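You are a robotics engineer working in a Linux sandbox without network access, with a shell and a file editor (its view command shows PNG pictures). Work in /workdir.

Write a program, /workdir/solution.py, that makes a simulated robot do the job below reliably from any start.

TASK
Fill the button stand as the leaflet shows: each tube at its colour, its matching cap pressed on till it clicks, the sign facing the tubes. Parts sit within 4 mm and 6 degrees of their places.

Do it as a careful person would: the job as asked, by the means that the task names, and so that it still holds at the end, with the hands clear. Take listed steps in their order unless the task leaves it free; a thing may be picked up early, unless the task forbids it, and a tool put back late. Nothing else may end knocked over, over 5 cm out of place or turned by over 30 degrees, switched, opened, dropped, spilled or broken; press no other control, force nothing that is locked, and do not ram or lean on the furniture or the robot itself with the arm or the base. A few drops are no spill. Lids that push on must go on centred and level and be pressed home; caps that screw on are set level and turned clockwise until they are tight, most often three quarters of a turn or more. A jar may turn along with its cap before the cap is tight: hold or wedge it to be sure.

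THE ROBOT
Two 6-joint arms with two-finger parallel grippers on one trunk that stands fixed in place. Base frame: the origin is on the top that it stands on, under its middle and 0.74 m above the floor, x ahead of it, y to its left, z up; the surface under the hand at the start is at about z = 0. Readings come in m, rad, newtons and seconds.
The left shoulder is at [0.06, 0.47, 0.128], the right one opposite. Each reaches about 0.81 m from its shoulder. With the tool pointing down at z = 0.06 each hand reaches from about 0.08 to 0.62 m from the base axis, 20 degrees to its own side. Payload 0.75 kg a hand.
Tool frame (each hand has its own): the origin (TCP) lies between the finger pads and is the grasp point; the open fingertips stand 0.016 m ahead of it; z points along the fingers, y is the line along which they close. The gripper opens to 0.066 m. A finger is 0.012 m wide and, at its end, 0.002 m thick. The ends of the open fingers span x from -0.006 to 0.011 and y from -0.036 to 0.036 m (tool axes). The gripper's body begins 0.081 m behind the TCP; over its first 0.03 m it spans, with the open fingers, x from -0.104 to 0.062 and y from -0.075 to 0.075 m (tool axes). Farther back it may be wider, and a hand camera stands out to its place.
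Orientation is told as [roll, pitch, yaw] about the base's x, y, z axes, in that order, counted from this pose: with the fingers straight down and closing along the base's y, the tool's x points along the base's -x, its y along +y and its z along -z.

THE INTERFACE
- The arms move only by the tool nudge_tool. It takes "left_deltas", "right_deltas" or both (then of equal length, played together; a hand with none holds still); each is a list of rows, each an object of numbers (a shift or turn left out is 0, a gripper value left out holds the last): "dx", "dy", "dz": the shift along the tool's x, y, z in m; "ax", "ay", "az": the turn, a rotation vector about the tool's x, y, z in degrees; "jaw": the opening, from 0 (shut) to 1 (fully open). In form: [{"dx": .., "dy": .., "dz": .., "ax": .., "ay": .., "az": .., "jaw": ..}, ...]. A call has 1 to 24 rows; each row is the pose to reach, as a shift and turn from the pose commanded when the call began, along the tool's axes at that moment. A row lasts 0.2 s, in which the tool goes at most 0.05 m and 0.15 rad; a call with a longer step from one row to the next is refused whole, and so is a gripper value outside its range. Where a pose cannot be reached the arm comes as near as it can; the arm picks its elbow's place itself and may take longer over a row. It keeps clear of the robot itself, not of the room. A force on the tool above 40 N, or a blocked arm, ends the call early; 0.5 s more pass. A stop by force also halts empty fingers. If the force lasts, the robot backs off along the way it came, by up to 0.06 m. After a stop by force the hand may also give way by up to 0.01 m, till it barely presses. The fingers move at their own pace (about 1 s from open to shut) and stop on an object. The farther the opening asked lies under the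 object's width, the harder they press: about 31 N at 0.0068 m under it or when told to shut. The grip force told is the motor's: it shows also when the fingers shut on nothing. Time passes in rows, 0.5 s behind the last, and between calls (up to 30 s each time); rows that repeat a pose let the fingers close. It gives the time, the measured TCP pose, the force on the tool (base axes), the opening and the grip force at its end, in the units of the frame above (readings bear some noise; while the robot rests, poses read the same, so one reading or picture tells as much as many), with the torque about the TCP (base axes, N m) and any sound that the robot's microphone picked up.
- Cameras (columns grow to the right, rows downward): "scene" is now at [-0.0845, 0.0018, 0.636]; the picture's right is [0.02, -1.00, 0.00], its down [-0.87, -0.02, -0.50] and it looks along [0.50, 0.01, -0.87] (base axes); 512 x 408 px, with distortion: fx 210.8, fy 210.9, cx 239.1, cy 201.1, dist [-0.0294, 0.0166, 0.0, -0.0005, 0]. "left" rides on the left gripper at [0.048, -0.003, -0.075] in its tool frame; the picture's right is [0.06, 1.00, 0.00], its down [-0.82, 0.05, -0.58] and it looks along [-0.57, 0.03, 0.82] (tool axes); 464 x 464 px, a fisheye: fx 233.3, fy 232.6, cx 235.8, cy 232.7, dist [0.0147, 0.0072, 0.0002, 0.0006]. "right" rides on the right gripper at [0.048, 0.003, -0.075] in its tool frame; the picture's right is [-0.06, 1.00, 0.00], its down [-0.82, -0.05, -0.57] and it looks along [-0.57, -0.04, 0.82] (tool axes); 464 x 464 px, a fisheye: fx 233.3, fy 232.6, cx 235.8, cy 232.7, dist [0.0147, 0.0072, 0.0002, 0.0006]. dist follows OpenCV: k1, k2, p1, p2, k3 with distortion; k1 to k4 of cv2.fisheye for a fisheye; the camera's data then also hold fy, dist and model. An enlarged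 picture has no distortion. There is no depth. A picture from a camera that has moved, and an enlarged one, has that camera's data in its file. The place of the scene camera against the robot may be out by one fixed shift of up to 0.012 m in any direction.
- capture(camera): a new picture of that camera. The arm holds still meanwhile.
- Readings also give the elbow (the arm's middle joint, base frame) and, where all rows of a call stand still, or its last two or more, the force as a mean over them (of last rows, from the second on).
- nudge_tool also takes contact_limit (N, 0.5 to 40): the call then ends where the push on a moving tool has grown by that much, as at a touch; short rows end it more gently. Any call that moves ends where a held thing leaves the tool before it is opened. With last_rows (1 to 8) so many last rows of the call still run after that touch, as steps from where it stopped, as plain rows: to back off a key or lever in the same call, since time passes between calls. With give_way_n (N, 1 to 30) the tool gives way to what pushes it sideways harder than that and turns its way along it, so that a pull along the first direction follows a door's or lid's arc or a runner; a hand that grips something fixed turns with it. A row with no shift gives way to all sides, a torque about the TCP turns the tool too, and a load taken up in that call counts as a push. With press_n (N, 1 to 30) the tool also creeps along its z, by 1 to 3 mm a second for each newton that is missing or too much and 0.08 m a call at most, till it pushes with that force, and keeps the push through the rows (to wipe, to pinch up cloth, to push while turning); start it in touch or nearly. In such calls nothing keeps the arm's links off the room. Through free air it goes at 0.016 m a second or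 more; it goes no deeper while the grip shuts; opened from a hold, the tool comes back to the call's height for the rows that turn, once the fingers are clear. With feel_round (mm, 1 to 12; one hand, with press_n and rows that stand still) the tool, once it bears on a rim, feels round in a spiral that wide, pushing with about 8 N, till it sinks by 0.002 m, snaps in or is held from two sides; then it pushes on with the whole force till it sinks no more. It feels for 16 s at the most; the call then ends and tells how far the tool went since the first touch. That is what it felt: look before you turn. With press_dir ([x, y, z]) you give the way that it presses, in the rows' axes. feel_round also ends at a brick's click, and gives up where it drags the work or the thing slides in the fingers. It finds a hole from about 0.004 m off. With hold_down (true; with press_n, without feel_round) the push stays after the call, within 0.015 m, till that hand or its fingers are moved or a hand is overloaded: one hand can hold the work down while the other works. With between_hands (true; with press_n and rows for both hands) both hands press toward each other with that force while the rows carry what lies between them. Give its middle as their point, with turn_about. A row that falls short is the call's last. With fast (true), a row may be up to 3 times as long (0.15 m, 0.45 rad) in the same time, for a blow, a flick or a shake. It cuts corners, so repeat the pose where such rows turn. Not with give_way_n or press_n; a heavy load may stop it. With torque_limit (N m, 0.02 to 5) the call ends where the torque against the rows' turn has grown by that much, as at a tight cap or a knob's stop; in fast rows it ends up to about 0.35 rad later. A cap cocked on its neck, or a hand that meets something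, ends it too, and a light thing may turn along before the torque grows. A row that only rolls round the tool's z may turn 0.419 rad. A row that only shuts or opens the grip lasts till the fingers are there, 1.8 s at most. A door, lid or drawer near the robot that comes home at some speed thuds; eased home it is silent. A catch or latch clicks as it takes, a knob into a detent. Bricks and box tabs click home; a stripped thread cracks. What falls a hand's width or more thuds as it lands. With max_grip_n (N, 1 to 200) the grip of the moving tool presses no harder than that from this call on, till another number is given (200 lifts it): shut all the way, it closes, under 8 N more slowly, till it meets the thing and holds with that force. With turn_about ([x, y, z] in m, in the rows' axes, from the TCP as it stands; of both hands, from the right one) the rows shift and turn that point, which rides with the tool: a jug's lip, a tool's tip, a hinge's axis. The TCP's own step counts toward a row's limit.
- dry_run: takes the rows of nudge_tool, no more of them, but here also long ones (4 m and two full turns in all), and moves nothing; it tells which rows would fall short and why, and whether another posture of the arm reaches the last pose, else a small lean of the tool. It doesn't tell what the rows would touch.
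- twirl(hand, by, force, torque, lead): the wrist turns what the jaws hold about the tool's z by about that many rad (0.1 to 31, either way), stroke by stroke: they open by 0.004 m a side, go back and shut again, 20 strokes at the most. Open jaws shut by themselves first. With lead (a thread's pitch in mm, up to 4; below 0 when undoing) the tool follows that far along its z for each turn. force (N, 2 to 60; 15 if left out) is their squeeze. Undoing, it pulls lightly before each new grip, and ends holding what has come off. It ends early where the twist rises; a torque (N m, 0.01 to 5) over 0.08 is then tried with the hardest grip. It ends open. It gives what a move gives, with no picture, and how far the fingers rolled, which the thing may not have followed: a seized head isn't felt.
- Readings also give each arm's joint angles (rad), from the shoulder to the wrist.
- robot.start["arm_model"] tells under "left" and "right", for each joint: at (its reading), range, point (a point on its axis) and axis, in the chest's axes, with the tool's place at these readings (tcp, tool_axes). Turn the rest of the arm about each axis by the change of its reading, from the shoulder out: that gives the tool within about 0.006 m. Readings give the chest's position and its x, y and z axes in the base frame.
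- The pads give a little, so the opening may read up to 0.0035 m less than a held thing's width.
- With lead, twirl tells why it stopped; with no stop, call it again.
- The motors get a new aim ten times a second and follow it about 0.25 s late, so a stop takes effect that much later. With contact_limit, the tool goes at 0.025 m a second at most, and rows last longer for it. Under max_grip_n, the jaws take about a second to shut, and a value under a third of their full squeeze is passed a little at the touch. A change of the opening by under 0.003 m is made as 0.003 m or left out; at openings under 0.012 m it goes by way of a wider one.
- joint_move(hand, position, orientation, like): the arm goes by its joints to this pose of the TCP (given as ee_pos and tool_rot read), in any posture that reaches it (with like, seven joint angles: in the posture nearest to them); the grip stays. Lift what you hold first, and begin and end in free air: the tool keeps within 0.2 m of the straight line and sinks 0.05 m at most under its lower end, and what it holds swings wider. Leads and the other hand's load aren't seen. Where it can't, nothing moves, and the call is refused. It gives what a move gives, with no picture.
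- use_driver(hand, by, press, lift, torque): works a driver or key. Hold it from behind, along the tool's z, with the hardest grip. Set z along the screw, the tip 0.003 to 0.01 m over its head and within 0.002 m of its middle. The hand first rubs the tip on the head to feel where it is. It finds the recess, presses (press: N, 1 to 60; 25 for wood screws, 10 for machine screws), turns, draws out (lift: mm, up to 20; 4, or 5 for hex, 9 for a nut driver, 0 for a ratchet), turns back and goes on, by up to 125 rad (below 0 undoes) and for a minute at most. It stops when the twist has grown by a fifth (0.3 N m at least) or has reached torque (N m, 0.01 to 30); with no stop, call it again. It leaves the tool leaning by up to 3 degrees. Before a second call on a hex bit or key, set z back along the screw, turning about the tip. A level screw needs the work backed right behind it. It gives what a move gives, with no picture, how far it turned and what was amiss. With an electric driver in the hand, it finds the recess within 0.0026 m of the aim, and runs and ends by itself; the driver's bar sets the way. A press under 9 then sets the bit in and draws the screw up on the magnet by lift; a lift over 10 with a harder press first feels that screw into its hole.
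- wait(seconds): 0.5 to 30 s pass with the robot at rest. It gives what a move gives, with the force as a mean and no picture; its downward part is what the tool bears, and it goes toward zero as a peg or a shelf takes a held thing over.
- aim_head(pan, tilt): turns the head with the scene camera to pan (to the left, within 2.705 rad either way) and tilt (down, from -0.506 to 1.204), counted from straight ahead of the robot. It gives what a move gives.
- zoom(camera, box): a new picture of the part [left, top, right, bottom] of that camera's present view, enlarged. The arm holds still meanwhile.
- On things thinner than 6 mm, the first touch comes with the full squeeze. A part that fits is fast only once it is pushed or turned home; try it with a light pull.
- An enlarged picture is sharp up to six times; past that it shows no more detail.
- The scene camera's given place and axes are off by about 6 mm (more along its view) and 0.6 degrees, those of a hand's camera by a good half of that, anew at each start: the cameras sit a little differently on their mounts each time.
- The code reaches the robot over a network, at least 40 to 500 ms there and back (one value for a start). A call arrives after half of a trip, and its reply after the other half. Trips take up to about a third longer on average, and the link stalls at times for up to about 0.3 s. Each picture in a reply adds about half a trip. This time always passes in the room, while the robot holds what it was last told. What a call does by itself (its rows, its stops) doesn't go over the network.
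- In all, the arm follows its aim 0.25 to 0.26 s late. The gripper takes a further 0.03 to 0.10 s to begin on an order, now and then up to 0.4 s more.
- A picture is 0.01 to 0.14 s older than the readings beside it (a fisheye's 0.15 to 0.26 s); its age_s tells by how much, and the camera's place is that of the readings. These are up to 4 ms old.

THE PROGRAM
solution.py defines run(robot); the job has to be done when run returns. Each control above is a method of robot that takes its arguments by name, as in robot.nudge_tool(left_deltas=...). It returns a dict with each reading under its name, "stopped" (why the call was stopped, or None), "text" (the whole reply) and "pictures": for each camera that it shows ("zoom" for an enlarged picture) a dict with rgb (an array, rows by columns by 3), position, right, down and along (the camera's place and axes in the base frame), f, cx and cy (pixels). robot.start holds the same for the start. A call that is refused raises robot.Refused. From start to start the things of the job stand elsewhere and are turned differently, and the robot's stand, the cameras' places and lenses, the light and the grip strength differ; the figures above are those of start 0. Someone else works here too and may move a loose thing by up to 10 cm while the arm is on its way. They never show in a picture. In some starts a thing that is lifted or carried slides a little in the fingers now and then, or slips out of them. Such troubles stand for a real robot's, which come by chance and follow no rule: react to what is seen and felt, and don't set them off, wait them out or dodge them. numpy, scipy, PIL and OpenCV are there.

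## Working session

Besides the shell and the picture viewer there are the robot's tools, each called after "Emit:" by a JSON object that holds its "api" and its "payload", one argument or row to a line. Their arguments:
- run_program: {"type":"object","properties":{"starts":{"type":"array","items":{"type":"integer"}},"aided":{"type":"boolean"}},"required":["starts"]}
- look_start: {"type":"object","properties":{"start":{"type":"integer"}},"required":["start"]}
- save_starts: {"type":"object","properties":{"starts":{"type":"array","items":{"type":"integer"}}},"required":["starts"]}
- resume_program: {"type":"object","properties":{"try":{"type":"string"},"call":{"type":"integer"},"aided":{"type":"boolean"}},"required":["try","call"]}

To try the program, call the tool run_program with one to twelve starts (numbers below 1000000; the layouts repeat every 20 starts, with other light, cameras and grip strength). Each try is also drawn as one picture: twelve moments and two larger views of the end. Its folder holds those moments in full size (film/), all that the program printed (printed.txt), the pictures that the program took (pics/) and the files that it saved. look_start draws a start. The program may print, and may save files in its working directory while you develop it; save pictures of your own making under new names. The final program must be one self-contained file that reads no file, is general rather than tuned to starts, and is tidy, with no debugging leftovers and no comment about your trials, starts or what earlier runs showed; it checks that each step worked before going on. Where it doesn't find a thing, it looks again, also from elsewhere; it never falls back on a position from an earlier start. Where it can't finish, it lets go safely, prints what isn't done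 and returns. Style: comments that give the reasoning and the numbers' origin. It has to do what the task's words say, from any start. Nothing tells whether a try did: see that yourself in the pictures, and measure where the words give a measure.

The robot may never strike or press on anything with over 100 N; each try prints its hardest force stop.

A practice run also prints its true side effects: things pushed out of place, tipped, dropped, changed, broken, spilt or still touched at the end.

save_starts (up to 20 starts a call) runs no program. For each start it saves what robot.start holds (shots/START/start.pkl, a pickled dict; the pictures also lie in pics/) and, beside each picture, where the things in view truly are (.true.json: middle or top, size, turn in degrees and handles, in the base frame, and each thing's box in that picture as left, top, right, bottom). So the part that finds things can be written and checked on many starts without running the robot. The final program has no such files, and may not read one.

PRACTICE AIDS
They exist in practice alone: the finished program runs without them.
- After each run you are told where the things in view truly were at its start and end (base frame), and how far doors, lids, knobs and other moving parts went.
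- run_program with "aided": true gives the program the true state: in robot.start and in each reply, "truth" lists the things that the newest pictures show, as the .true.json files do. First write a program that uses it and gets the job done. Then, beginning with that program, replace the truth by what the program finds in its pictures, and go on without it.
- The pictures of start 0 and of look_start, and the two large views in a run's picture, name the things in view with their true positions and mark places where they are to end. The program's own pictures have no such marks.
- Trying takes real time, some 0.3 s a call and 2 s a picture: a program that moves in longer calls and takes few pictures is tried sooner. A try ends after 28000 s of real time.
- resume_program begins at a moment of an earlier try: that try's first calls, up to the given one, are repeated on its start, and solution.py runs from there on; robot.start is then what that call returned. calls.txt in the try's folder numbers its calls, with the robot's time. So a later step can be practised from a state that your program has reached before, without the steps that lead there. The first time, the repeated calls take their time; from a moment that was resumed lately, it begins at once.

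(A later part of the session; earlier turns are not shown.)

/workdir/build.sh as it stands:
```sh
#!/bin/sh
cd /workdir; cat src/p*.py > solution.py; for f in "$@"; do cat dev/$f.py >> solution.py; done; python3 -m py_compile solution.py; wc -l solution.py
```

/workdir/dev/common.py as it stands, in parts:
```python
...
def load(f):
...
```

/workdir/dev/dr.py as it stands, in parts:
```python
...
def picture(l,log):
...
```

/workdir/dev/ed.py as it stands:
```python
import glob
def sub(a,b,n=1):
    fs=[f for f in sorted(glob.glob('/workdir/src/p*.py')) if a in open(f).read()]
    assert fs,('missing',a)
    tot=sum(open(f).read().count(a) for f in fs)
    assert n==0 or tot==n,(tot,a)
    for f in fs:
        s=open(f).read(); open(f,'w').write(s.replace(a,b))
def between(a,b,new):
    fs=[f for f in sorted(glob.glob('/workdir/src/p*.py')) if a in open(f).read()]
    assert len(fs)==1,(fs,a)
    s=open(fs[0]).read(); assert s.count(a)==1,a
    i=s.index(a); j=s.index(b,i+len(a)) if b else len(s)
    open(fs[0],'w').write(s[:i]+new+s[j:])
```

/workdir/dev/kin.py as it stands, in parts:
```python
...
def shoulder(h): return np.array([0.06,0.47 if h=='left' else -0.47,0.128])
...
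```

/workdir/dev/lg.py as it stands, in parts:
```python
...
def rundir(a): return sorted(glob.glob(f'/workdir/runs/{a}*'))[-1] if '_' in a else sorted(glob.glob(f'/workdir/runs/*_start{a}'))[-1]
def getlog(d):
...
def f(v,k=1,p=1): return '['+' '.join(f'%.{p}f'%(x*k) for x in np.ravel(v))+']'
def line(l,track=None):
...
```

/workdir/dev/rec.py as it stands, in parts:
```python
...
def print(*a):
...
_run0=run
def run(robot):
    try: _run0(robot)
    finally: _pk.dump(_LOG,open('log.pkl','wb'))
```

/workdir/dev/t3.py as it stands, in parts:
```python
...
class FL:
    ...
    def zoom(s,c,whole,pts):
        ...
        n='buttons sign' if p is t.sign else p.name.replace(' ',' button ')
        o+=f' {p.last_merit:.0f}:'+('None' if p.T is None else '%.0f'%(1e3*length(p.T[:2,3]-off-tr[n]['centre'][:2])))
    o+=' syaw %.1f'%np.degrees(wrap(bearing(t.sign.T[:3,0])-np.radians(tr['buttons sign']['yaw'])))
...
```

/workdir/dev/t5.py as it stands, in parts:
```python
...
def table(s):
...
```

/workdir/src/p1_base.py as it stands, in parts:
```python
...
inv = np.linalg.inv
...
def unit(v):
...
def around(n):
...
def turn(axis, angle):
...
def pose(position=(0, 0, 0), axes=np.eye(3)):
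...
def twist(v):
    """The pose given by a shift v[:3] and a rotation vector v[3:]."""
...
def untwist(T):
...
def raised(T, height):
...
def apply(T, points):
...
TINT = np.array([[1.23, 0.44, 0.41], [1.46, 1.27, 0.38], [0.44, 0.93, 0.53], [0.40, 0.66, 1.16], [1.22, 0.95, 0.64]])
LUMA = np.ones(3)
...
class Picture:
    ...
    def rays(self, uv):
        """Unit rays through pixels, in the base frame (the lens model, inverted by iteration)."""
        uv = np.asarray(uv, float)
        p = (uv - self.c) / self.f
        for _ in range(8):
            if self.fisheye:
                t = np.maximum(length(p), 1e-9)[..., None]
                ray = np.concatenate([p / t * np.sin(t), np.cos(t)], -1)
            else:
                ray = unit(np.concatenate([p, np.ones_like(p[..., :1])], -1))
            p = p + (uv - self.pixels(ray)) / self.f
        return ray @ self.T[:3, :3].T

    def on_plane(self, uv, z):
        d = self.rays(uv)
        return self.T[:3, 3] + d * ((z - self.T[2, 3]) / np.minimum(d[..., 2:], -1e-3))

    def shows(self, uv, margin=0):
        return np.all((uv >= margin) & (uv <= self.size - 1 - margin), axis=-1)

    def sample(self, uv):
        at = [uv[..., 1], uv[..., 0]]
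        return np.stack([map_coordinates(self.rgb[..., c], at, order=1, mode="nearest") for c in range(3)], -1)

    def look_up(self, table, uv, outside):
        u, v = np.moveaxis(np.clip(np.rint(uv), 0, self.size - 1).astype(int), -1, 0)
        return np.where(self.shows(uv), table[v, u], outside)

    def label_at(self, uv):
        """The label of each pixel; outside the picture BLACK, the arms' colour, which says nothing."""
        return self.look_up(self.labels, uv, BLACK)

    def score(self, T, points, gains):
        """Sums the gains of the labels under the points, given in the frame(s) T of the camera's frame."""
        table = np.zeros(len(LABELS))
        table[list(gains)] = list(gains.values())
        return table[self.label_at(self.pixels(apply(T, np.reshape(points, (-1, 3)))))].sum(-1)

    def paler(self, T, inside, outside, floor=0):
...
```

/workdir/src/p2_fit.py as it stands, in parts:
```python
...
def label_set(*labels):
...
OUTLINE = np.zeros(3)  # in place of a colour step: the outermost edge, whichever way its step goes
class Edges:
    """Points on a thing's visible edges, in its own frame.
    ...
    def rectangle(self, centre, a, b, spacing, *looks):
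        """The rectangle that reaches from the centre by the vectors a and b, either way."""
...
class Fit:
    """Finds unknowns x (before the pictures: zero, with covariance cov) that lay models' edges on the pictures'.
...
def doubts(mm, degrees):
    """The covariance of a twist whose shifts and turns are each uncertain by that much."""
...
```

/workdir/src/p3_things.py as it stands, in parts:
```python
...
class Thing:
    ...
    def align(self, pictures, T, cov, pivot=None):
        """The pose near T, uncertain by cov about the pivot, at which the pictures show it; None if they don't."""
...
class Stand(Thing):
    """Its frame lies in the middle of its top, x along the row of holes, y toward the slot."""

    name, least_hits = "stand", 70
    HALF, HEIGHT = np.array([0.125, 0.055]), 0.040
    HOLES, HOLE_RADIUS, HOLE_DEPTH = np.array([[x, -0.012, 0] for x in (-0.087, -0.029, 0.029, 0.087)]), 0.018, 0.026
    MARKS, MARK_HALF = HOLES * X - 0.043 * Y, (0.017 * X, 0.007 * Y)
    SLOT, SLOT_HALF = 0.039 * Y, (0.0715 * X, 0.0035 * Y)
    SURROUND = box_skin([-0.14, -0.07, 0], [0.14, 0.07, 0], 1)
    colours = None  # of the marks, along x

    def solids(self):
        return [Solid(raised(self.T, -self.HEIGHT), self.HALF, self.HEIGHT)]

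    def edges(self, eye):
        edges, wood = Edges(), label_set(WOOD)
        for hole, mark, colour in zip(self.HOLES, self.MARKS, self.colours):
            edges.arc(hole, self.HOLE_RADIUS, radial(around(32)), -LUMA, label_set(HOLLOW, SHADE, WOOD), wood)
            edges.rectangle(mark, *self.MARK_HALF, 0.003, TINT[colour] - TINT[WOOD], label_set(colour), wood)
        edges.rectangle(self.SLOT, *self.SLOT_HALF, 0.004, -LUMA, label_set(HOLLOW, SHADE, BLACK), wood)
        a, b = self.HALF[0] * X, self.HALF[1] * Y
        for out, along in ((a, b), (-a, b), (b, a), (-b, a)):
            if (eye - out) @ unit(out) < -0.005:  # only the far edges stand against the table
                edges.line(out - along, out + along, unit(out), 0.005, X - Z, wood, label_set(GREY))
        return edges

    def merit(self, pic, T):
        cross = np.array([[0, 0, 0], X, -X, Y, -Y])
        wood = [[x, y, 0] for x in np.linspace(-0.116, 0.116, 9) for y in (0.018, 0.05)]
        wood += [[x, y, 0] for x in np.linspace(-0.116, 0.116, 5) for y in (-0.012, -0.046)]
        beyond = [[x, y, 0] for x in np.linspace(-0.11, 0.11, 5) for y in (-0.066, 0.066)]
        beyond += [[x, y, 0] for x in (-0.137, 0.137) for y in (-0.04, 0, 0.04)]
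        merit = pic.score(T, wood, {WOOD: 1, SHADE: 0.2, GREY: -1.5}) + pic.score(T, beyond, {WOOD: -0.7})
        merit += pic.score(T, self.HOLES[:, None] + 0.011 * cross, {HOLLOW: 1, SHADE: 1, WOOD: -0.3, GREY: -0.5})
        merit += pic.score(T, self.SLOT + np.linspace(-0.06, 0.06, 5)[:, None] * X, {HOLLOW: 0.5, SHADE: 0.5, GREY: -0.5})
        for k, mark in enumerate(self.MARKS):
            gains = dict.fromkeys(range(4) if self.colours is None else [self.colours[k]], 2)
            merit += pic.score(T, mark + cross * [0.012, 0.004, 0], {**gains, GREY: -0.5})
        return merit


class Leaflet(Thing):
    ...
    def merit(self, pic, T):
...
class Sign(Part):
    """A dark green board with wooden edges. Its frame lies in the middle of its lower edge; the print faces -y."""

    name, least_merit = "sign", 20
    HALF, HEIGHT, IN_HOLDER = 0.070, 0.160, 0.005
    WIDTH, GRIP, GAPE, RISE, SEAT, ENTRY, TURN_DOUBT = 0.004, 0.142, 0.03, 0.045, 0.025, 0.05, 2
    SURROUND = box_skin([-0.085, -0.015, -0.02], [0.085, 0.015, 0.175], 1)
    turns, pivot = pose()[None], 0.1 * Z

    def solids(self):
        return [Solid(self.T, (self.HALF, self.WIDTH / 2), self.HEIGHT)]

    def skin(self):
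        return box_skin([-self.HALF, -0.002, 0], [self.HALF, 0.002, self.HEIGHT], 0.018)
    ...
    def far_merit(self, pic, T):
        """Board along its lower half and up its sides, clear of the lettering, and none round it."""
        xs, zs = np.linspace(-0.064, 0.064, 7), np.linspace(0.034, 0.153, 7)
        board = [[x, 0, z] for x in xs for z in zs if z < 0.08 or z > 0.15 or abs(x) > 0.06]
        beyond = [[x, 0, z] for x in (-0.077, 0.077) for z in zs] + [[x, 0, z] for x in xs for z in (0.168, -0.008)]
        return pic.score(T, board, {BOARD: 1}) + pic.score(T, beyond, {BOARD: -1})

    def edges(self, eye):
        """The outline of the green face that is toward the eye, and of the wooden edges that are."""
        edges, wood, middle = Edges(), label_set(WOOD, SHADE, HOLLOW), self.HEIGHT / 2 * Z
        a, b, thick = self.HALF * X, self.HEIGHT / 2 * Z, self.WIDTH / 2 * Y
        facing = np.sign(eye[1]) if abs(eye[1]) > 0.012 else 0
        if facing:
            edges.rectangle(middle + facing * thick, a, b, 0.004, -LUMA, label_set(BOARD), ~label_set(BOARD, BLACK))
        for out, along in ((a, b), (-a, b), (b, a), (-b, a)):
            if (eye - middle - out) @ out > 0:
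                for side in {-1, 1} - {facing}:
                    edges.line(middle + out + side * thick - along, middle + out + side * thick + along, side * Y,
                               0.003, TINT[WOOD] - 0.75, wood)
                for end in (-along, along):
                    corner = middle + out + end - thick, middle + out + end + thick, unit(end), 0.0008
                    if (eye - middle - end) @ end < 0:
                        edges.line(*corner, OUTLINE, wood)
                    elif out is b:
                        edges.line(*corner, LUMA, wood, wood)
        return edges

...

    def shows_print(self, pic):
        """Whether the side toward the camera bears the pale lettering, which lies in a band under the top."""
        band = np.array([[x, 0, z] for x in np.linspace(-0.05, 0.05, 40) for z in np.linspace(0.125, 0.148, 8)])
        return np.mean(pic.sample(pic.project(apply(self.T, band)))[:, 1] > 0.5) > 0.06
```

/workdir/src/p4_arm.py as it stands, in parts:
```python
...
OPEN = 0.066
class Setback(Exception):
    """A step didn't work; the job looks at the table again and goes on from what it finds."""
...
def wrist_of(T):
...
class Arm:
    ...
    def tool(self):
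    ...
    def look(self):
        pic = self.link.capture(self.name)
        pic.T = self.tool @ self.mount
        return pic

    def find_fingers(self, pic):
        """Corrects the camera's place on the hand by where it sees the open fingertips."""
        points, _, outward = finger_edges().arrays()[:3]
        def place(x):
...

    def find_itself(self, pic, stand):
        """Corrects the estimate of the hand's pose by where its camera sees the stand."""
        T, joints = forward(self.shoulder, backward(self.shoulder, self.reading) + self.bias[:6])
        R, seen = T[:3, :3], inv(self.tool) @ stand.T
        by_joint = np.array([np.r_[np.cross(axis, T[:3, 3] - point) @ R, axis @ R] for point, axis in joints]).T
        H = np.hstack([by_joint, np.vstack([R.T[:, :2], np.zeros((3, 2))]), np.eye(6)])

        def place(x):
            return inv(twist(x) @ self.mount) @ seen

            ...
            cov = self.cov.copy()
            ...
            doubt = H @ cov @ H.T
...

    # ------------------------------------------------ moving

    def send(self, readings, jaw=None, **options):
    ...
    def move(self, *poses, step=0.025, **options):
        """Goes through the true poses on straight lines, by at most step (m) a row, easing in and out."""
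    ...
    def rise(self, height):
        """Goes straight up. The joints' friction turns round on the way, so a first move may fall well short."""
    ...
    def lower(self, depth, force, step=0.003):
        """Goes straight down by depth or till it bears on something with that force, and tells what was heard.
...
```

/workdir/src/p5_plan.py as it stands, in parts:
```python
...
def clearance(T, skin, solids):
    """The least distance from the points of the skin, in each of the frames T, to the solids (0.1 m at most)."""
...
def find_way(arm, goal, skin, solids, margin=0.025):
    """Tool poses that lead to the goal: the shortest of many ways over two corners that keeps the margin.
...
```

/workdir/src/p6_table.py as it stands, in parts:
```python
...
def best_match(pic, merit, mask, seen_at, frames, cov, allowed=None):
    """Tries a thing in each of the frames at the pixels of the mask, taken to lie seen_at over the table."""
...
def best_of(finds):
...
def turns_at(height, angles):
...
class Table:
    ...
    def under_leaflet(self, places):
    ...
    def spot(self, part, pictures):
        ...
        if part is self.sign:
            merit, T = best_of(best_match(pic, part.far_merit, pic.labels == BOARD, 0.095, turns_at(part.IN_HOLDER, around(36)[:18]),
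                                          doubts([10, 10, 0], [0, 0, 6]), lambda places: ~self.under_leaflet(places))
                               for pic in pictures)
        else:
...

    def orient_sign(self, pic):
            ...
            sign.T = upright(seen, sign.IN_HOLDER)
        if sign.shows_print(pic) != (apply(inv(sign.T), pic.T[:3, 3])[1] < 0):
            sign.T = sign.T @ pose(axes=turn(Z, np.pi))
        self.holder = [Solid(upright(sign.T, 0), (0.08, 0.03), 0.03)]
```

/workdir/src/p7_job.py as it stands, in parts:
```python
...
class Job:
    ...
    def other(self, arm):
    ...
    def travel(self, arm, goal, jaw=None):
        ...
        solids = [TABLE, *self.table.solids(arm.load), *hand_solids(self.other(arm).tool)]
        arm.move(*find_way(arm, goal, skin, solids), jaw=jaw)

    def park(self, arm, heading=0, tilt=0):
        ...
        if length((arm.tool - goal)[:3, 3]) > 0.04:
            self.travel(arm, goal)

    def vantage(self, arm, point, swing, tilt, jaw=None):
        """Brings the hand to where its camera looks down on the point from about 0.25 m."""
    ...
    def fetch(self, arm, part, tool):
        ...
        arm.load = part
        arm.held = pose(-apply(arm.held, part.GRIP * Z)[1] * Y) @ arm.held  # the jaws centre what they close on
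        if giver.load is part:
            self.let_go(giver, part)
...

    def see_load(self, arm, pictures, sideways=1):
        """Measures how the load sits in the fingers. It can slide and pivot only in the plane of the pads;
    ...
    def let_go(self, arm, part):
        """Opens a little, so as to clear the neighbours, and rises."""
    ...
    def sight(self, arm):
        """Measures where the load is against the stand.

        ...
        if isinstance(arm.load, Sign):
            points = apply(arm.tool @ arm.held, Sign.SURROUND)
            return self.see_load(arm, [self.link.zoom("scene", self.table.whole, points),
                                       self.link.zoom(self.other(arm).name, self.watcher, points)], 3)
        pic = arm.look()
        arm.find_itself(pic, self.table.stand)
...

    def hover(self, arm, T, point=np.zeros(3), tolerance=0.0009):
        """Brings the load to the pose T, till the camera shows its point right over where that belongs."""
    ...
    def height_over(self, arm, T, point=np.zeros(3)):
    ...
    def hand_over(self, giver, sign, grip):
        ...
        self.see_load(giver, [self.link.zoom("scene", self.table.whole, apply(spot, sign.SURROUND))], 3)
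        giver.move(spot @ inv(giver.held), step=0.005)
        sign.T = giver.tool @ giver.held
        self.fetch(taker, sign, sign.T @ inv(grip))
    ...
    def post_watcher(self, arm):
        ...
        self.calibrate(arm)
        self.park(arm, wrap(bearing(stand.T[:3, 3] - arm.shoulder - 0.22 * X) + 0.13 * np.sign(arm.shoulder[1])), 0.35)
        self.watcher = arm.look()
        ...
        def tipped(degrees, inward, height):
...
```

```bash
cd /workdir/dev && python3 - <<'E'
from ed import *
between('''    def edges(self, eye):
        """The outline of the green face''','    def merit(self, pic, T):\n        """Seen edge on','''    def edges(self, eye):
        """The outline of its wooden sides that are toward the eye, and of its green face if that is."""
        edges, wood, middle = Edges(), label_set(WOOD, SHADE, HOLLOW), self.HEIGHT / 2 * Z
        a, b, thick = self.HALF * X, self.HEIGHT / 2 * Z, self.WIDTH / 2 * Y
        facing = np.sign(eye[1]) if abs(eye[1]) > 0.012 else 0
        if facing < 0:
            edges.rectangle(middle - thick, a, b, 0.004, -LUMA, label_set(BOARD, BLACK), ~label_set(BOARD))
        for out, along in ((a, b), (-a, b), (b, a), (-b, a)):
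            ends, shown = middle + out + np.array([-along, along]), (eye - middle - out) @ out > 0
            step = TINT[WOOD] - 0.75 if out is b and shown else 0.6 * TINT[WOOD] - 1  # the top is well lit, the rest dim
            if not shown:
                if facing > 0:
                    edges.line(*(ends + thick), unit(out), 0.004, step, wood)
                continue
            for side in {-1, 1} - {facing}:
                edges.line(*(ends + side * thick), side * Y, 0.003, step, wood)
            for end, way in zip(ends, (-along, along)):
                if (eye - end) @ way < 0:
                    edges.line(end - thick, end + thick, unit(way), 0.0008, OUTLINE, wood)
                elif out is b:
                    edges.line(end - thick, end + thick, unit(way), 0.0008, LUMA, wood, wood)
        return edges

''')
between('''        """Board along its lower half and up its sides''','    def edges(self, eye):\n        """The outline of its wooden','''        """Its face's colour along its lower half and up its sides, clear of the lettering, and not round it."""
        xs, zs = np.linspace(-0.064, 0.064, 7), np.linspace(0.034, 0.153, 7)
        board = [[x, 0, z] for x in xs for z in zs if z < 0.08 or z > 0.15 or abs(x) > 0.06]
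        beyond = [[x, 0, z] for x in (-0.077, 0.077) for z in zs] + [[x, 0, z] for x in xs for z in (0.168, -0.008)]
        front, back = (pic.score(T, board, gains) - pic.score(T, beyond, gains) for gains in ({BOARD: 1}, {SHADE: 1, HOLLOW: 1}))
        return np.where(inv(T)[..., 1, 3] < 0, front, back)

''')
E
cat > m11.py <<'E'
import sys; runs=sys.argv[1:]; sys.argv=['x']
from dr import *
for run in runs:
    log=getlog(rundir(run)); tr={}; stand=Stand(); stand.colours=[0,1,2,3]; sign=Sign(); anchor={}; k=0
    for i,l in enumerate(log):
        tr.update({t['name']:t for t in l['truth'] or []})
        S=pose(tr['button stand']['centre'][:2]+[.04],turn(Z,np.radians(tr['button stand']['yaw']))); t=tr['buttons sign']
        for n in l['notes'][-2:]:
            if n[0]!='fit': continue
            if n[1]['thing']=='stand' and l['name']=='zoom': anchor[l['kw']['camera']]=l
            if n[1]['thing']=='sign' and 'put_sign' in l['where'] and l['kw']['camera']!='scene' and ('hover' not in l['where']):
                k+=1
                if k>12: continue
                ls=log[i-1:i+1]; pics=[]; an=[]
                for m in ls:
                    p=picture(m,log); p.T=m['notes'][0][1]['cam']; pics.append(p); q=picture(anchor[m['kw']['camera']],log); q.T=p.T; an.append(q)
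                a=[a for a in l['arms'].values() if a['load']][0]; G=a['tool']@a['held']; St=l['stand']
                seen=sign.align(pics,G,doubts([3,3,3],[.8,1.5,.8]))
                if seen is None: print(l['n'],None); continue
                views=[]
                for j,(p,q) in enumerate(zip(pics,an)):
                    cam=lambda x,j=j,p=p: inv(p.T)@St@twist(x[6+6*j:12+6*j])
                    views+=[(p,sign.edges,lambda x,cam=cam: cam(x)@inv(St)@seen@twist(x[:6])),(q,stand.edges,cam)]
                from scipy.linalg import block_diag
                fit=Fit(views,block_diag(doubts([3]*3,[1]*3),*[doubts([2]*3,[.4]*3)]*2),np.zeros(18),(4,2.5,2))
                M0=inv(St)@seen; M=M0@twist(fit.x[:6]); side=1 if wrist_of(inv(a['held']))[0]>0 else -1
                print(l['n'],'plain',f(apply(M0,side*.07*X),1e3),f(untwist(M0)[3:],57.3),'bundle',f(apply(M,side*.07*X),1e3),f(untwist(M)[3:],57.3),'err',f(apply(M,.08*Z)-apply(inv(S),t['centre']),1e3),[len(m[0]) for m in fit.matches],f(fit.x[9:12],57.3),f(fit.x[15:],57.3))
E
python3 m11.py 1 2 0
```

```text
34 plain [64.4 36.8 32.3] [0.9 0.4 -1.6] bundle [64.2 36.9 32.3] [0.7 0.4 -1.6] err [-0.2 0.1 1.8] [64, 360, 179, 408] [0.2 -0.1 0.0] [-0.1 0.1 0.1]
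47 plain [64.8 38.7 0.6] [-0.4 5.5 0.6] bundle [64.8 38.8 0.8] [-0.5 5.6 1.0] err [-0.4 1.4 1.2] [37, 360, 160, 408] [0.1 -0.1 0.0] [-0.1 0.0 -0.0]
59 plain [63.7 41.6 -5.5] [0.2 6.1 1.1] bundle [63.7 41.8 -5.3] [0.1 6.0 1.3] err [-0.4 1.2 1.6] [34, 360, 160, 407] [-0.0 -0.1 0.0] [-0.0 -0.0 -0.0]
64 plain [69.5 41.1 -16.6] [0.8 2.5 0.6] bundle [69.4 41.1 -16.5] [1.0 2.5 0.4] err [-0.1 1.3 0.5] [22, 360, 132, 407] [-0.1 -0.1 0.0] [-0.1 0.0 0.0]
69 plain [70.1 46.6 -26.0] [2.0 0.1 0.2] bundle [70.2 47.0 -25.5] [2.6 0.0 0.3] err [0.0 5.6 0.4] [37, 359, 111, 411] [-0.2 -0.1 0.0] [-0.0 -0.0 -0.0]
50 plain [-66.4 38.7 32.9] [-0.4 -0.9 0.0] bundle [-66.9 38.3 33.0] [-0.7 -0.9 0.3] err [-0.1 0.2 0.1] [187, 374, 171, 253] [0.2 -0.2 -0.0] [-0.1 -0.1 -0.3]
68 plain [-64.8 38.1 -0.5] [-0.6 -5.1 -0.3] bundle [-65.4 37.5 -0.8] [-0.8 -5.2 0.2] err [1.0 0.9 -0.8] [162, 373, 183, 253] [0.3 -0.3 -0.0] [-0.1 -0.1 -0.4]
78 plain [-65.2 40.8 -4.1] [0.1 -5.3 -0.5] bundle [-65.8 40.2 -4.5] [-0.3 -5.4 -0.1] err [1.6 1.8 -0.3] [149, 374, 193, 253] [0.3 -0.3 -0.0] [-0.1 -0.1 -0.4]
91 plain [-65.8 38.7 -0.3] [-0.4 -4.9 0.2] bundle [-66.2 37.9 -1.3] [-1.1 -5.1 0.4] err [1.7 1.3 -0.5] [146, 375, 179, 252] [0.4 -0.3 -0.0] [-0.2 -0.1 -0.3]
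101 plain [-64.5 38.2 -0.2] [-0.0 -5.6 -0.4] bundle [-64.9 37.4 -1.4] [-0.8 -5.8 -0.2] err [2.1 1.9 -0.8] [136, 375, 194, 252] [0.4 -0.3 -0.0] [-0.2 -0.1 -0.4]
113 plain [-66.8 39.3 -0.2] [0.4 -4.6 -1.1] bundle [-67.4 38.3 -1.4] [-0.4 -4.8 -0.8] err [2.1 1.9 -0.9] [137, 375, 195, 252] [0.4 -0.4 -0.0] [-0.2 -0.1 -0.4]
124 plain [-65.6 39.1 -0.3] [-0.0 -4.8 -0.4] bundle [-66.1 38.5 -1.5] [-0.8 -4.9 -0.3] err [2.6 1.9 -0.8] [126, 375, 189, 252] [0.4 -0.4 -0.0] [-0.2 -0.1 -0.4]
140 plain [-63.3 36.4 -0.4] [-0.7 -5.6 -0.9] bundle [-63.4 35.5 -0.1] [-0.8 -5.7 -0.6] err [3.8 -0.5 0.4] [80, 375, 183, 252] [0.0 -0.0 0.0] [-0.0 -0.0 -0.2]
163 plain [-80.8 44.7 22.7] [0.2 4.2 0.7] bundle [-81.0 44.4 23.0] [0.1 4.2 0.7] err [0.2 0.2 -0.4] [173, 370, 180, 223] [0.0 -0.1 -0.0] [0.0 -0.1 -0.3]
176 plain [-63.3 37.5 -2.5] [-0.1 -5.1 -0.4] bundle [-63.7 36.5 -2.1] [-0.3 -5.0 -0.2] err [0.1 0.7 -2.3] [127, 370, 206, 222] [0.0 -0.1 0.0] [-0.0 -0.2 -0.4]
194 plain [-63.8 38.2 -2.6] [-0.3 -5.6 -0.1] bundle [-64.3 37.6 -2.7] [-0.7 -5.6 0.1] err [1.2 1.5 -3.3] [124, 371, 193, 223] [0.3 -0.2 -0.0] [-0.1 -0.2 -0.5]
202 plain [-65.3 36.3 -2.3] [-0.4 -5.0 0.4] bundle [-65.8 36.5 -2.4] [-0.7 -5.0 0.1] err [1.5 0.9 -2.6] [130, 371, 208, 226] [0.2 -0.3 0.0] [-0.1 -0.2 -0.6]
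37 plain [-76.0 37.1 24.3] [-0.8 2.4 0.0] bundle [-76.3 37.1 24.1] [-0.6 2.2 -0.0] err [1.1 -0.3 1.3] [121, 394, 138, 339] [-0.3 0.1 -0.2] [-0.0 0.0 0.0]
58 plain [-61.5 42.3 1.2] [1.0 -5.4 1.9] bundle [-61.1 42.0 1.1] [1.1 -5.4 2.4] err [7.9 6.5 2.3] [55, 377, 87, 344] [-0.1 -0.0 0.1] [0.0 -0.0 -0.1]
77 plain [-68.7 37.0 2.2] [-0.2 -5.2 0.8] bundle [-68.8 38.3 3.3] [-0.1 -5.1 0.4] err [0.0 5.3 3.2] [116, 359, 114, 343] [0.2 -0.2 0.0] [-0.1 0.1 -0.0]
98 plain [-60.0 40.5 -0.3] [1.9 -5.6 3.7] bundle [-59.7 40.5 -0.1] [1.9 -5.4 3.7] err [10.4 7.3 1.2] [56, 360, 128, 371] [0.0 -0.2 0.0] [-0.0 -0.1 0.1]
116 plain [-61.5 44.3 3.2] [2.3 -4.7 1.7] bundle [-60.5 43.6 3.0] [2.4 -4.9 2.5] err [6.9 8.3 2.7] [56, 367, 91, 343] [-0.2 -0.1 0.1] [0.1 0.0 -0.1]
137 plain [-71.8 44.5 3.4] [2.6 -3.5 0.3] bundle [-71.4 42.3 2.2] [3.1 -3.7 2.0] err [-0.5 6.6 1.5] [124, 379, 78, 344] [-0.4 -0.3 0.3] [0.2 -0.0 -0.1]
156 plain [-67.0 44.3 3.1] [2.2 -4.9 -0.2] bundle [-66.6 43.9 3.2] [2.3 -5.1 0.6] err [-0.5 8.2 2.0] [110, 379, 82, 340] [-0.2 -0.4 0.3] [0.1 0.1 -0.2]
166 plain [-62.2 42.6 1.0] [1.3 -6.5 0.3] bundle [-62.7 43.0 2.4] [1.1 -6.2 0.1] err [-1.0 9.3 2.5] [101, 379, 96, 345] [-0.2 -0.1 0.1] [0.0 0.1 -0.2]
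197 plain [-79.4 33.6 25.2] [-0.6 4.3 0.4] bundle [-79.3 34.1 26.2] [-0.9 4.6 0.2] err [4.6 11.0 5.2] [58, 368, 75, 347] [0.2 -0.1 0.1] [-0.1 0.0 0.0]
205 plain [-52.4 48.3 3.0] [1.6 -6.6 0.1] bundle [-51.8 47.1 3.3] [1.6 -6.6 0.9] err [8.0 11.7 3.8] [29, 370, 61, 347] [0.1 -0.2 0.1] [-0.0 0.0 -0.0]
229 plain [-68.1 46.1 7.2] [2.8 -2.9 -0.3] bundle [-68.2 46.9 7.7] [2.7 -2.9 -0.7] err [1.1 9.3 5.0] [65, 371, 79, 343] [0.0 -0.1 0.1] [-0.0 0.1 -0.1]
236 plain [-62.9 40.5 3.2] [1.3 -7.4 1.1] bundle [-62.8 38.0 4.3] [0.8 -7.0 2.3] err [0.3 6.5 4.3] [96, 375, 93, 342] [-0.0 -0.4 0.3] [-0.0 0.1 -0.1]
```

```bash
cd /workdir/dev && python3 dr.py 1 33,46,47,68 0.9 0 plain
```

```text
(no output)
```

View /workdir/view/a.png

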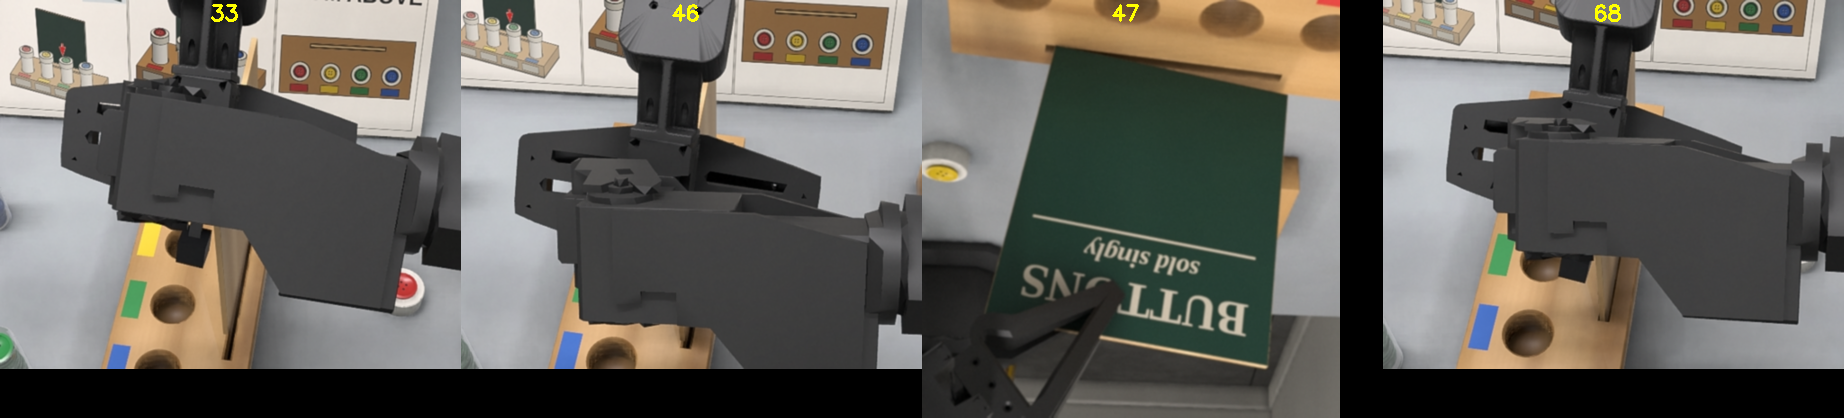

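```bash
cd /workdir/dev && cat > m12.py <<'E'
import sys; run,a,b=sys.argv[1:4]; sys.argv=['x']
from lg import *
log=getlog(rundir(run)); H=None
for l in log[int(a)-1:int(b)]:
    if l['name']!='nudge_tool': continue
    h=next(k[:-7] for k in l['kw'] if k.endswith('_deltas')); A=l['arms'][h]; St=l['stand']
    if H is None: H=A['held']
    M=inv(St)@A['tool']@H; side=1 if wrist_of(inv(H))[0]>0 else -1
    t=[t for t in l['truth'] if t['name']=='buttons sign']
    print(l['n'],l['where'][-14:],'tcp',f((inv(St)@A['tool'])[:3,3],1e3),'corner',f(apply(M,side*.07*X),1e3),'rot',f(untwist(M)[3:],57.3),'F',f(l['state'][h+'_contact_force']@St[:3,:3]),'STOP' if l['stopped'] else '',t and (f(t[0]['centre'],1e3,0),t[0]['tilt']))
E
python3 m12.py 1 40 72; python3 m12.py 2 210 229
```

```text
40 n>hover>settle tcp [26.5 38.6 166.3] corner [62.9 37.5 13.8] rot [-1.0 6.0 -0.5] F [0.6 -2.2 -0.3]  ('[270 10 139]', 6)
41 n>hover>settle tcp [28.0 37.6 159.2] corner [64.3 39.1 6.6] rot [-0.2 6.0 0.1] F [0.3 -1.9 0.9]  ('[269 10 132]', 6)
44 put_sign>lower tcp [26.9 37.5 153.1] corner [62.4 38.4 0.4] rot [-0.4 6.3 0.1] F [0.3 -0.1 -0.3] STOP ('[269 10 126]', 6)
45 put_sign>lower tcp [26.8 37.0 153.0] corner [62.3 37.8 0.3] rot [-0.4 6.3 0.2] F [0.3 -3.1 2.6] STOP ('[269 11 126]', 5)
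48 n>hover>settle tcp [28.4 37.1 160.1] corner [64.0 38.5 7.3] rot [-0.2 6.3 0.2] F [-0.1 -1.4 0.7]  ('[268 11 133]', 5)
49 n>hover>settle tcp [28.3 36.7 153.8] corner [62.8 38.9 0.8] rot [-0.0 6.7 0.6] F [1.2 -3.6 0.8]  ('[268 11 127]', 6)
50 n>hover>settle tcp [27.0 38.0 154.8] corner [60.9 39.8 1.7] rot [-0.0 6.9 0.0] F [0.3 -4.9 0.0]  ('[270 9 128]', 6)
51 n>hover>settle tcp [26.7 36.1 157.9] corner [60.7 36.1 4.7] rot [-0.7 6.9 0.0] F [0.3 -3.8 0.3]  ('[270 12 131]', 6)
54 n>hover>settle tcp [27.6 37.9 159.2] corner [61.5 39.7 6.1] rot [-0.0 6.9 0.1] F [0.2 -3.6 0.9]  ('[269 10 133]', 6)
57 put_sign>lower tcp [27.0 37.9 147.6] corner [61.0 39.3 -5.5] rot [-0.3 6.9 0.3] F [0.5 -1.6 1.7]  ('[269 9 121]', 6)
60 liver>put_sign tcp [27.1 39.3 146.2] corner [60.9 39.5 -7.0] rot [-0.5 6.9 -0.5] F [-1.7 -0.7 0.1]  ('[269 8 119]', 6)
61 liver>put_sign tcp [33.0 38.2 145.0] corner [67.2 38.3 -8.1] rot [-0.7 6.8 -0.0] F [-1.5 0.5 1.3]  ('[264 10 118]', 6)
62 liver>put_sign tcp [23.4 36.7 133.8] corner [69.2 38.4 -16.2] rot [-0.2 2.5 0.6] F [-1.8 2.0 0.4]  ('[269 10 106]', 2)
65 liver>put_sign tcp [18.1 36.2 127.8] corner [70.9 35.4 -20.0] rot [-0.9 -0.2 -0.2] F [-1.4 -1.4 1.8]  ('[272 10 99]', 0)
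66 put_sign>lower tcp [17.8 36.6 123.0] corner [70.8 35.5 -24.7] rot [-1.2 -0.3 0.2] F [1.2 2.4 0.8] STOP ('[272 10 94]', 0)
67 put_sign>lower tcp [17.8 36.8 122.8] corner [70.1 36.0 -25.0] rot [-1.1 -0.1 0.3] F [-0.1 2.8 0.5] STOP ('[272 10 94]', 0)
70 gn>let_go>jaws tcp [17.8 36.9 123.1] corner [70.2 36.3 -24.7] rot [-1.0 -0.1 0.3] F [-0.5 4.3 -1.5]  ('[271 6 94]', 3)
71 ut_sign>let_go tcp [18.3 36.8 159.4] corner [71.6 37.7 11.9] rot [-0.4 -0.5 -0.0] F [1.1 0.4 -1.7]  ('[271 6 94]', 3)
72 ut_sign>let_go tcp [17.9 35.9 164.8] corner [70.6 37.0 17.1] rot [-0.4 -0.2 0.4] F [1.2 -0.3 -2.4]  ('[271 6 94]', 3)
210 n>hover>settle tcp [-44.7 37.9 158.0] corner [-63.4 39.7 4.5] rot [0.1 -5.8 0.1] F [-0.7 0.2 0.6]  ('[263 59 133]', 6)
213 put_sign>lower tcp [-44.4 37.9 150.8] corner [-61.7 39.6 -2.9] rot [0.0 -6.3 0.1] F [0.9 0.2 0.4] STOP ('[264 59 126]', 6)
214 put_sign>lower tcp [-44.7 36.9 148.0] corner [-62.6 40.0 -5.6] rot [0.5 -6.1 -0.1] F [-0.2 0.2 0.3]  ('[263 59 123]', 5)
217 liver>put_sign tcp [-50.2 38.0 145.4] corner [-65.1 38.2 -8.5] rot [-0.5 -7.2 0.3] F [1.4 0.2 0.8]  ('[259 61 121]', 6)
218 liver>put_sign tcp [-53.0 38.0 143.7] corner [-66.5 38.2 -10.3] rot [-0.6 -7.7 -0.1] F [2.1 -0.7 1.3]  ('[258 62 121]', 8)
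219 liver>put_sign tcp [-45.3 37.3 133.1] corner [-74.0 38.6 -18.8] rot [-0.2 -2.0 -0.5] F [-1.0 2.4 -2.0]  ('[262 60 108]', 5)
222 liver>put_sign tcp [-35.7 37.7 131.1] corner [-77.9 38.0 -17.7] rot [-0.6 3.1 -0.2] F [0.5 1.3 -2.4]  ('[266 58 102]', 1)
223 put_sign>lower tcp [-32.3 37.4 122.8] corner [-72.1 35.9 -26.6] rot [-1.3 2.2 -0.4] F [1.1 1.4 2.1] STOP ('[269 57 94]', 0)
224 put_sign>lower tcp [-32.2 37.3 122.8] corner [-71.1 33.8 -26.9] rot [-1.9 1.8 0.2] F [-1.2 2.0 0.0] STOP ('[269 57 94]', 0)
227 gn>let_go>jaws tcp [-32.5 35.4 122.2] corner [-71.9 31.6 -27.3] rot [-2.2 2.0 -0.4] F [-0.2 -1.0 0.6]  ('[270 61 94]', 3)
228 ut_sign>let_go tcp [-33.5 38.0 160.1] corner [-73.9 35.6 10.8] rot [-1.5 2.4 -0.1] F [0.5 -0.2 -1.4]  ('[270 61 94]', 3)
229 ut_sign>let_go tcp [-32.7 35.3 167.1] corner [-72.6 32.2 17.7] rot [-1.9 2.2 -0.3] F [0.6 0.6 -1.9]  ('[270 61 94]', 3)
```

```bash
cd /workdir/dev && python3 - <<'E'
from ed import *
sub("-LUMA, label_set(BOARD, BLACK), ~label_set(BOARD))","-LUMA, label_set(BOARD), ~label_set(BOARD, BLACK))")
sub("""        front, back = (pic.score(T, board, gains) - pic.score(T, beyond, gains) for gains in ({BOARD: 1}, {SHADE: 1, HOLLOW: 1}))
""","""        front, back = (pic.score(T, board, gains) - pic.score(T, beyond, gains)
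                       for gains in ({BOARD: 1}, {SHADE: 1, HOLLOW: 1, WOOD: 0.6}))
""")
between("\n    def shows_print(self, pic):",None,"")
sub("SLOT, SLOT_HALF = 0.039 * Y, (0.0715 * X, 0.0035 * Y)","SLOT, SLOT_HALF = 0.0388 * Y, (0.0708 * X, 0.0032 * Y)")
sub("0.045, 0.025, 0.05, 2","0.045, 0.026, 0.05, 2")
sub('''            merit, T = best_of(best_match(pic, part.far_merit, pic.labels == BOARD, 0.095, turns_at(part.IN_HOLDER, around(36)[:18]),
                                          doubts([10, 10, 0], [0, 0, 6]), lambda places: ~self.under_leaflet(places))
                               for pic in pictures)''','''            merit, T = best_of(best_match(pic, part.far_merit, np.isin(pic.labels, face), 0.095, turns_at(part.IN_HOLDER, around(36)),
                                          doubts([10, 10, 0], [0, 0, 6]), lambda places: ~self.under_leaflet(places))
                               for pic in pictures for face in ([BOARD], [SHADE, HOLLOW]))''')
sub('''        if sign.shows_print(pic) != (apply(inv(sign.T), pic.T[:3, 3])[1] < 0):
            sign.T = sign.T @ pose(axes=turn(Z, np.pi))
''','')
sub('''                pic.T = self.tool @ self.mount
                return
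        raise Setback(f"the {self.name} hand doesn't see the stand where it was")''','''                pic.T = self.tool @ self.mount
                return True
        if needed:
            raise Setback(f"the {self.name} hand doesn't see the stand where it was")
        return False''')
sub("def find_itself(self, pic, stand):","def find_itself(self, pic, stand, needed=True):")
sub('''    # ------------------------------------------------ moving
''','''    def square_load(self):
        """The jaws centre what they close on, and turn it into the plane of the pads."""
        grip = self.load.GRIP * Z
        axes = self.held[:3, :3]
        fixed = 1 if isinstance(self.load, Sign) else 2  # the sign's normal, or a round part's axis
        axis = axes[:, fixed]
        goal = unit(axis * ([0, 1, 0] if fixed == 1 else [1, 0, 1]))
        self.held = pose(apply(self.held, grip) * [1, 0, 1], turn(np.cross(axis, goal), 1.0) @ axes) @ pose(-grip)

    # ------------------------------------------------ moving
''')
sub("        arm.held = pose(-apply(arm.held, part.GRIP * Z)[1] * Y) @ arm.held  # the jaws centre what they close on\n","        arm.square_load()\n")
sub('''        arm.move(*find_way(arm, goal, skin, solids), jaw=jaw)''','''        if clearance(arm.tool[None], skin, solids)[0] < 0.003:
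            arm.rise(0.045)
        arm.move(*find_way(arm, goal, skin, solids), jaw=jaw)''')
sub('''            self.travel(arm, goal)

    def vantage''','''            self.travel(arm, goal, OPEN if arm.load is None else None)

    def vantage''')
sub("np.sign(arm.shoulder[1])), 0.35)","np.sign(arm.shoulder[1])), 0.7)")
sub('''            points = apply(arm.tool @ arm.held, Sign.SURROUND)
            return self.see_load(arm, [self.link.zoom("scene", self.table.whole, points),
                                       self.link.zoom(self.other(arm).name, self.watcher, points)], 3)
''','''            arm.find_itself(arm.look(), self.table.stand, needed=False)
            self.see_load(arm, self.outside_views(arm, arm.tool @ arm.held), 3)
            return arm.square_load()
''')
sub('''    def hover(self''','''    def outside_views(self, arm, T):
        points = apply(T, Sign.SURROUND)
        return [self.link.zoom("scene", self.table.whole, points), self.link.zoom(self.other(arm).name, self.watcher, points)]

    def hover(self''')
sub('''        giver.move(spot @ inv(giver.held), step=0.005)
''','''        giver.square_load()
        giver.move(spot @ inv(giver.held), step=0.005)
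''')
between("        for _ in range(8):\n            self.sight(arm)\n            first, second","\n\ndef run(robot)",'''        for _ in range(8):
            self.sight(arm)
            first, second = (self.height_over(arm, mouth, point) for point in (corner, -corner))
            print(f"corners {first:.4f} {second:.4f}", np.round(untwist(inv(mouth) @ arm.tool @ arm.held) * np.repeat([1e3, 57.3], 3), 1))
            if first > -0.004:
                self.hover(arm, tipped(5, 0.006, 0.006), corner, 0.001)
                arm.lower(self.height_over(arm, mouth, corner) + 0.009, 4, 0.002)
                if self.height_over(arm, mouth, corner) > -0.004:
                    print("wiggle", apply(inv(mouth) @ arm.tool @ arm.held, corner))
                    arm.move(*[pose(y * place[:3, 1] - 0.0015 * k * Z) @ arm.tool
                               for k, y in enumerate((0.006, -0.006, 0.007, -0.007, 0), 1)], step=0.002)
                    arm.lower(self.height_over(arm, mouth, corner) + 0.009, 4, 0.002)
            elif second > -0.004:
                for T in (tipped(5, -0.001, -0.008), tipped(5, -0.001, -0.008), tipped(4, -0.001, -0.018)):
                    self.guide(arm, T)
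            else:
                self.guide(arm, raised(mouth, -0.018))
                arm.lower(0.03, 5, 0.002)
                self.sight(arm)
                print("down", np.round(untwist(inv(mouth) @ arm.tool @ arm.held) * np.repeat([1e3, 57.3], 3), 1))
                sign.T = place
                self.let_go(arm, sign)
                seen = sign.align(self.outside_views(arm, place), place, doubts([2, 2, 2], [2, 1, 1]))
                print("end", seen is not None and np.round(untwist(inv(place) @ seen) * np.repeat([1e3, 57.3], 3), 1))
                sign.done = True
                return
        raise Setback("it doesn't go into its slot")

    def guide(self, arm, T):
        """Moves the sign to T within its own plane: across that, the slot knows better than the cameras."""
        now = arm.tool @ arm.held
        way = untwist(inv(now) @ T) * [1, 0, 1, 0, 1, 0]
        arm.move(now @ twist(way) @ inv(arm.held), step=0.002, contact_limit=5)
''')
E
cd .. && ./build.sh signonly rec && cd dev && python3 t3.py 2>&1 | tail -12 | cut -c1-220
```

```text
1562 solution.py
Traceback (most recent call last):
  File "/workdir/dev/t3.py", line 10, in <module>
    log,sh=shots(f'runs/005_start{s}'); tr=truth0(s); t=Table(FL(sh)); t0=time.time(); t.survey([])
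           ~~~~~^^^^^^^^^^^^^^^^^^^^^^
  File "/workdir/dev/common.py", line 11, in shots
    log=pickle.load(open(d+'/log.pkl','rb'))
                    ~~~~^^^^^^^^^^^^^^^^^^^
FileNotFoundError: [Errno 2] No such file or directory: 'runs/005_start0/log.pkl'
```

```bash
cd /workdir && sed -i 's/last_merit/least_merit/g' dev/t3.py && python3 dev/t3.py 2>&1 | tail -12 | cut -c1-220
```

```text
0 2.4s off [ 1. -5.] yaw 0.3 | 8:2 8:2 8:1 8:2 13:1 13:1 13:2 13:1 20:3 syaw -0.2 leaf 18 [ 6. -2.  3.]
1 2.4s off [3. 6.] yaw 0.8 | 8:3 8:2 8:1 8:2 13:2 13:3 13:2 13:2 20:3 syaw 0.1 leaf 18 [-2. -6.  1.]
2 2.5s off [-13.   7.] yaw 0.4 | 8:3 8:4 8:1 8:2 13:1 13:1 13:1 13:2 20:2 syaw 0.5 leaf 18 [ 4. -4.  1.]
3 2.5s off [-3. -2.] yaw 0.6 | 8:1 8:4 8:2 8:1 13:1 13:0 13:2 13:0 20:1 syaw 0.9 leaf 18 [2. 6. 4.]
4 2.6s off [-9. -0.] yaw 0.3 | 8:5 8:3 8:3 8:4 13:2 13:1 13:0 13:1 20:5 syaw 0.3 leaf 18 [ 1. -1.  1.]
5 2.4s off [ -0. -10.] yaw -0.2 | 8:2 8:1 8:3 8:2 13:1 13:2 13:3 13:2 20:5 syaw 0.7 leaf 18 [ 2. -4.  1.]
6 2.3s off [-8.  5.] yaw 0.7 | 8:2 8:3 8:2 8:1 13:2 13:2 13:2 13:2 20:3 syaw 0.2 leaf 18 [-0.  2.  2.]
7 2.4s off [-6. -7.] yaw -0.3 | 8:1 8:1 8:0 8:2 13:1 13:1 13:2 13:1 20:2 syaw 0.2 leaf 18 [-1. -1.  1.]
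8 2.4s off [-17.   3.] yaw 1.1 | 8:4 8:4 8:2 8:2 13:2 13:3 13:3 13:5 20:6 syaw 1.0 leaf 18 [-2. -4.  1.]
9 2.4s off [-4. 15.] yaw -0.2 | 8:3 8:2 8:3 8:2 13:2 13:1 13:1 13:1 20:4 syaw 0.4 leaf 18 [-0. -4.  2.]
```

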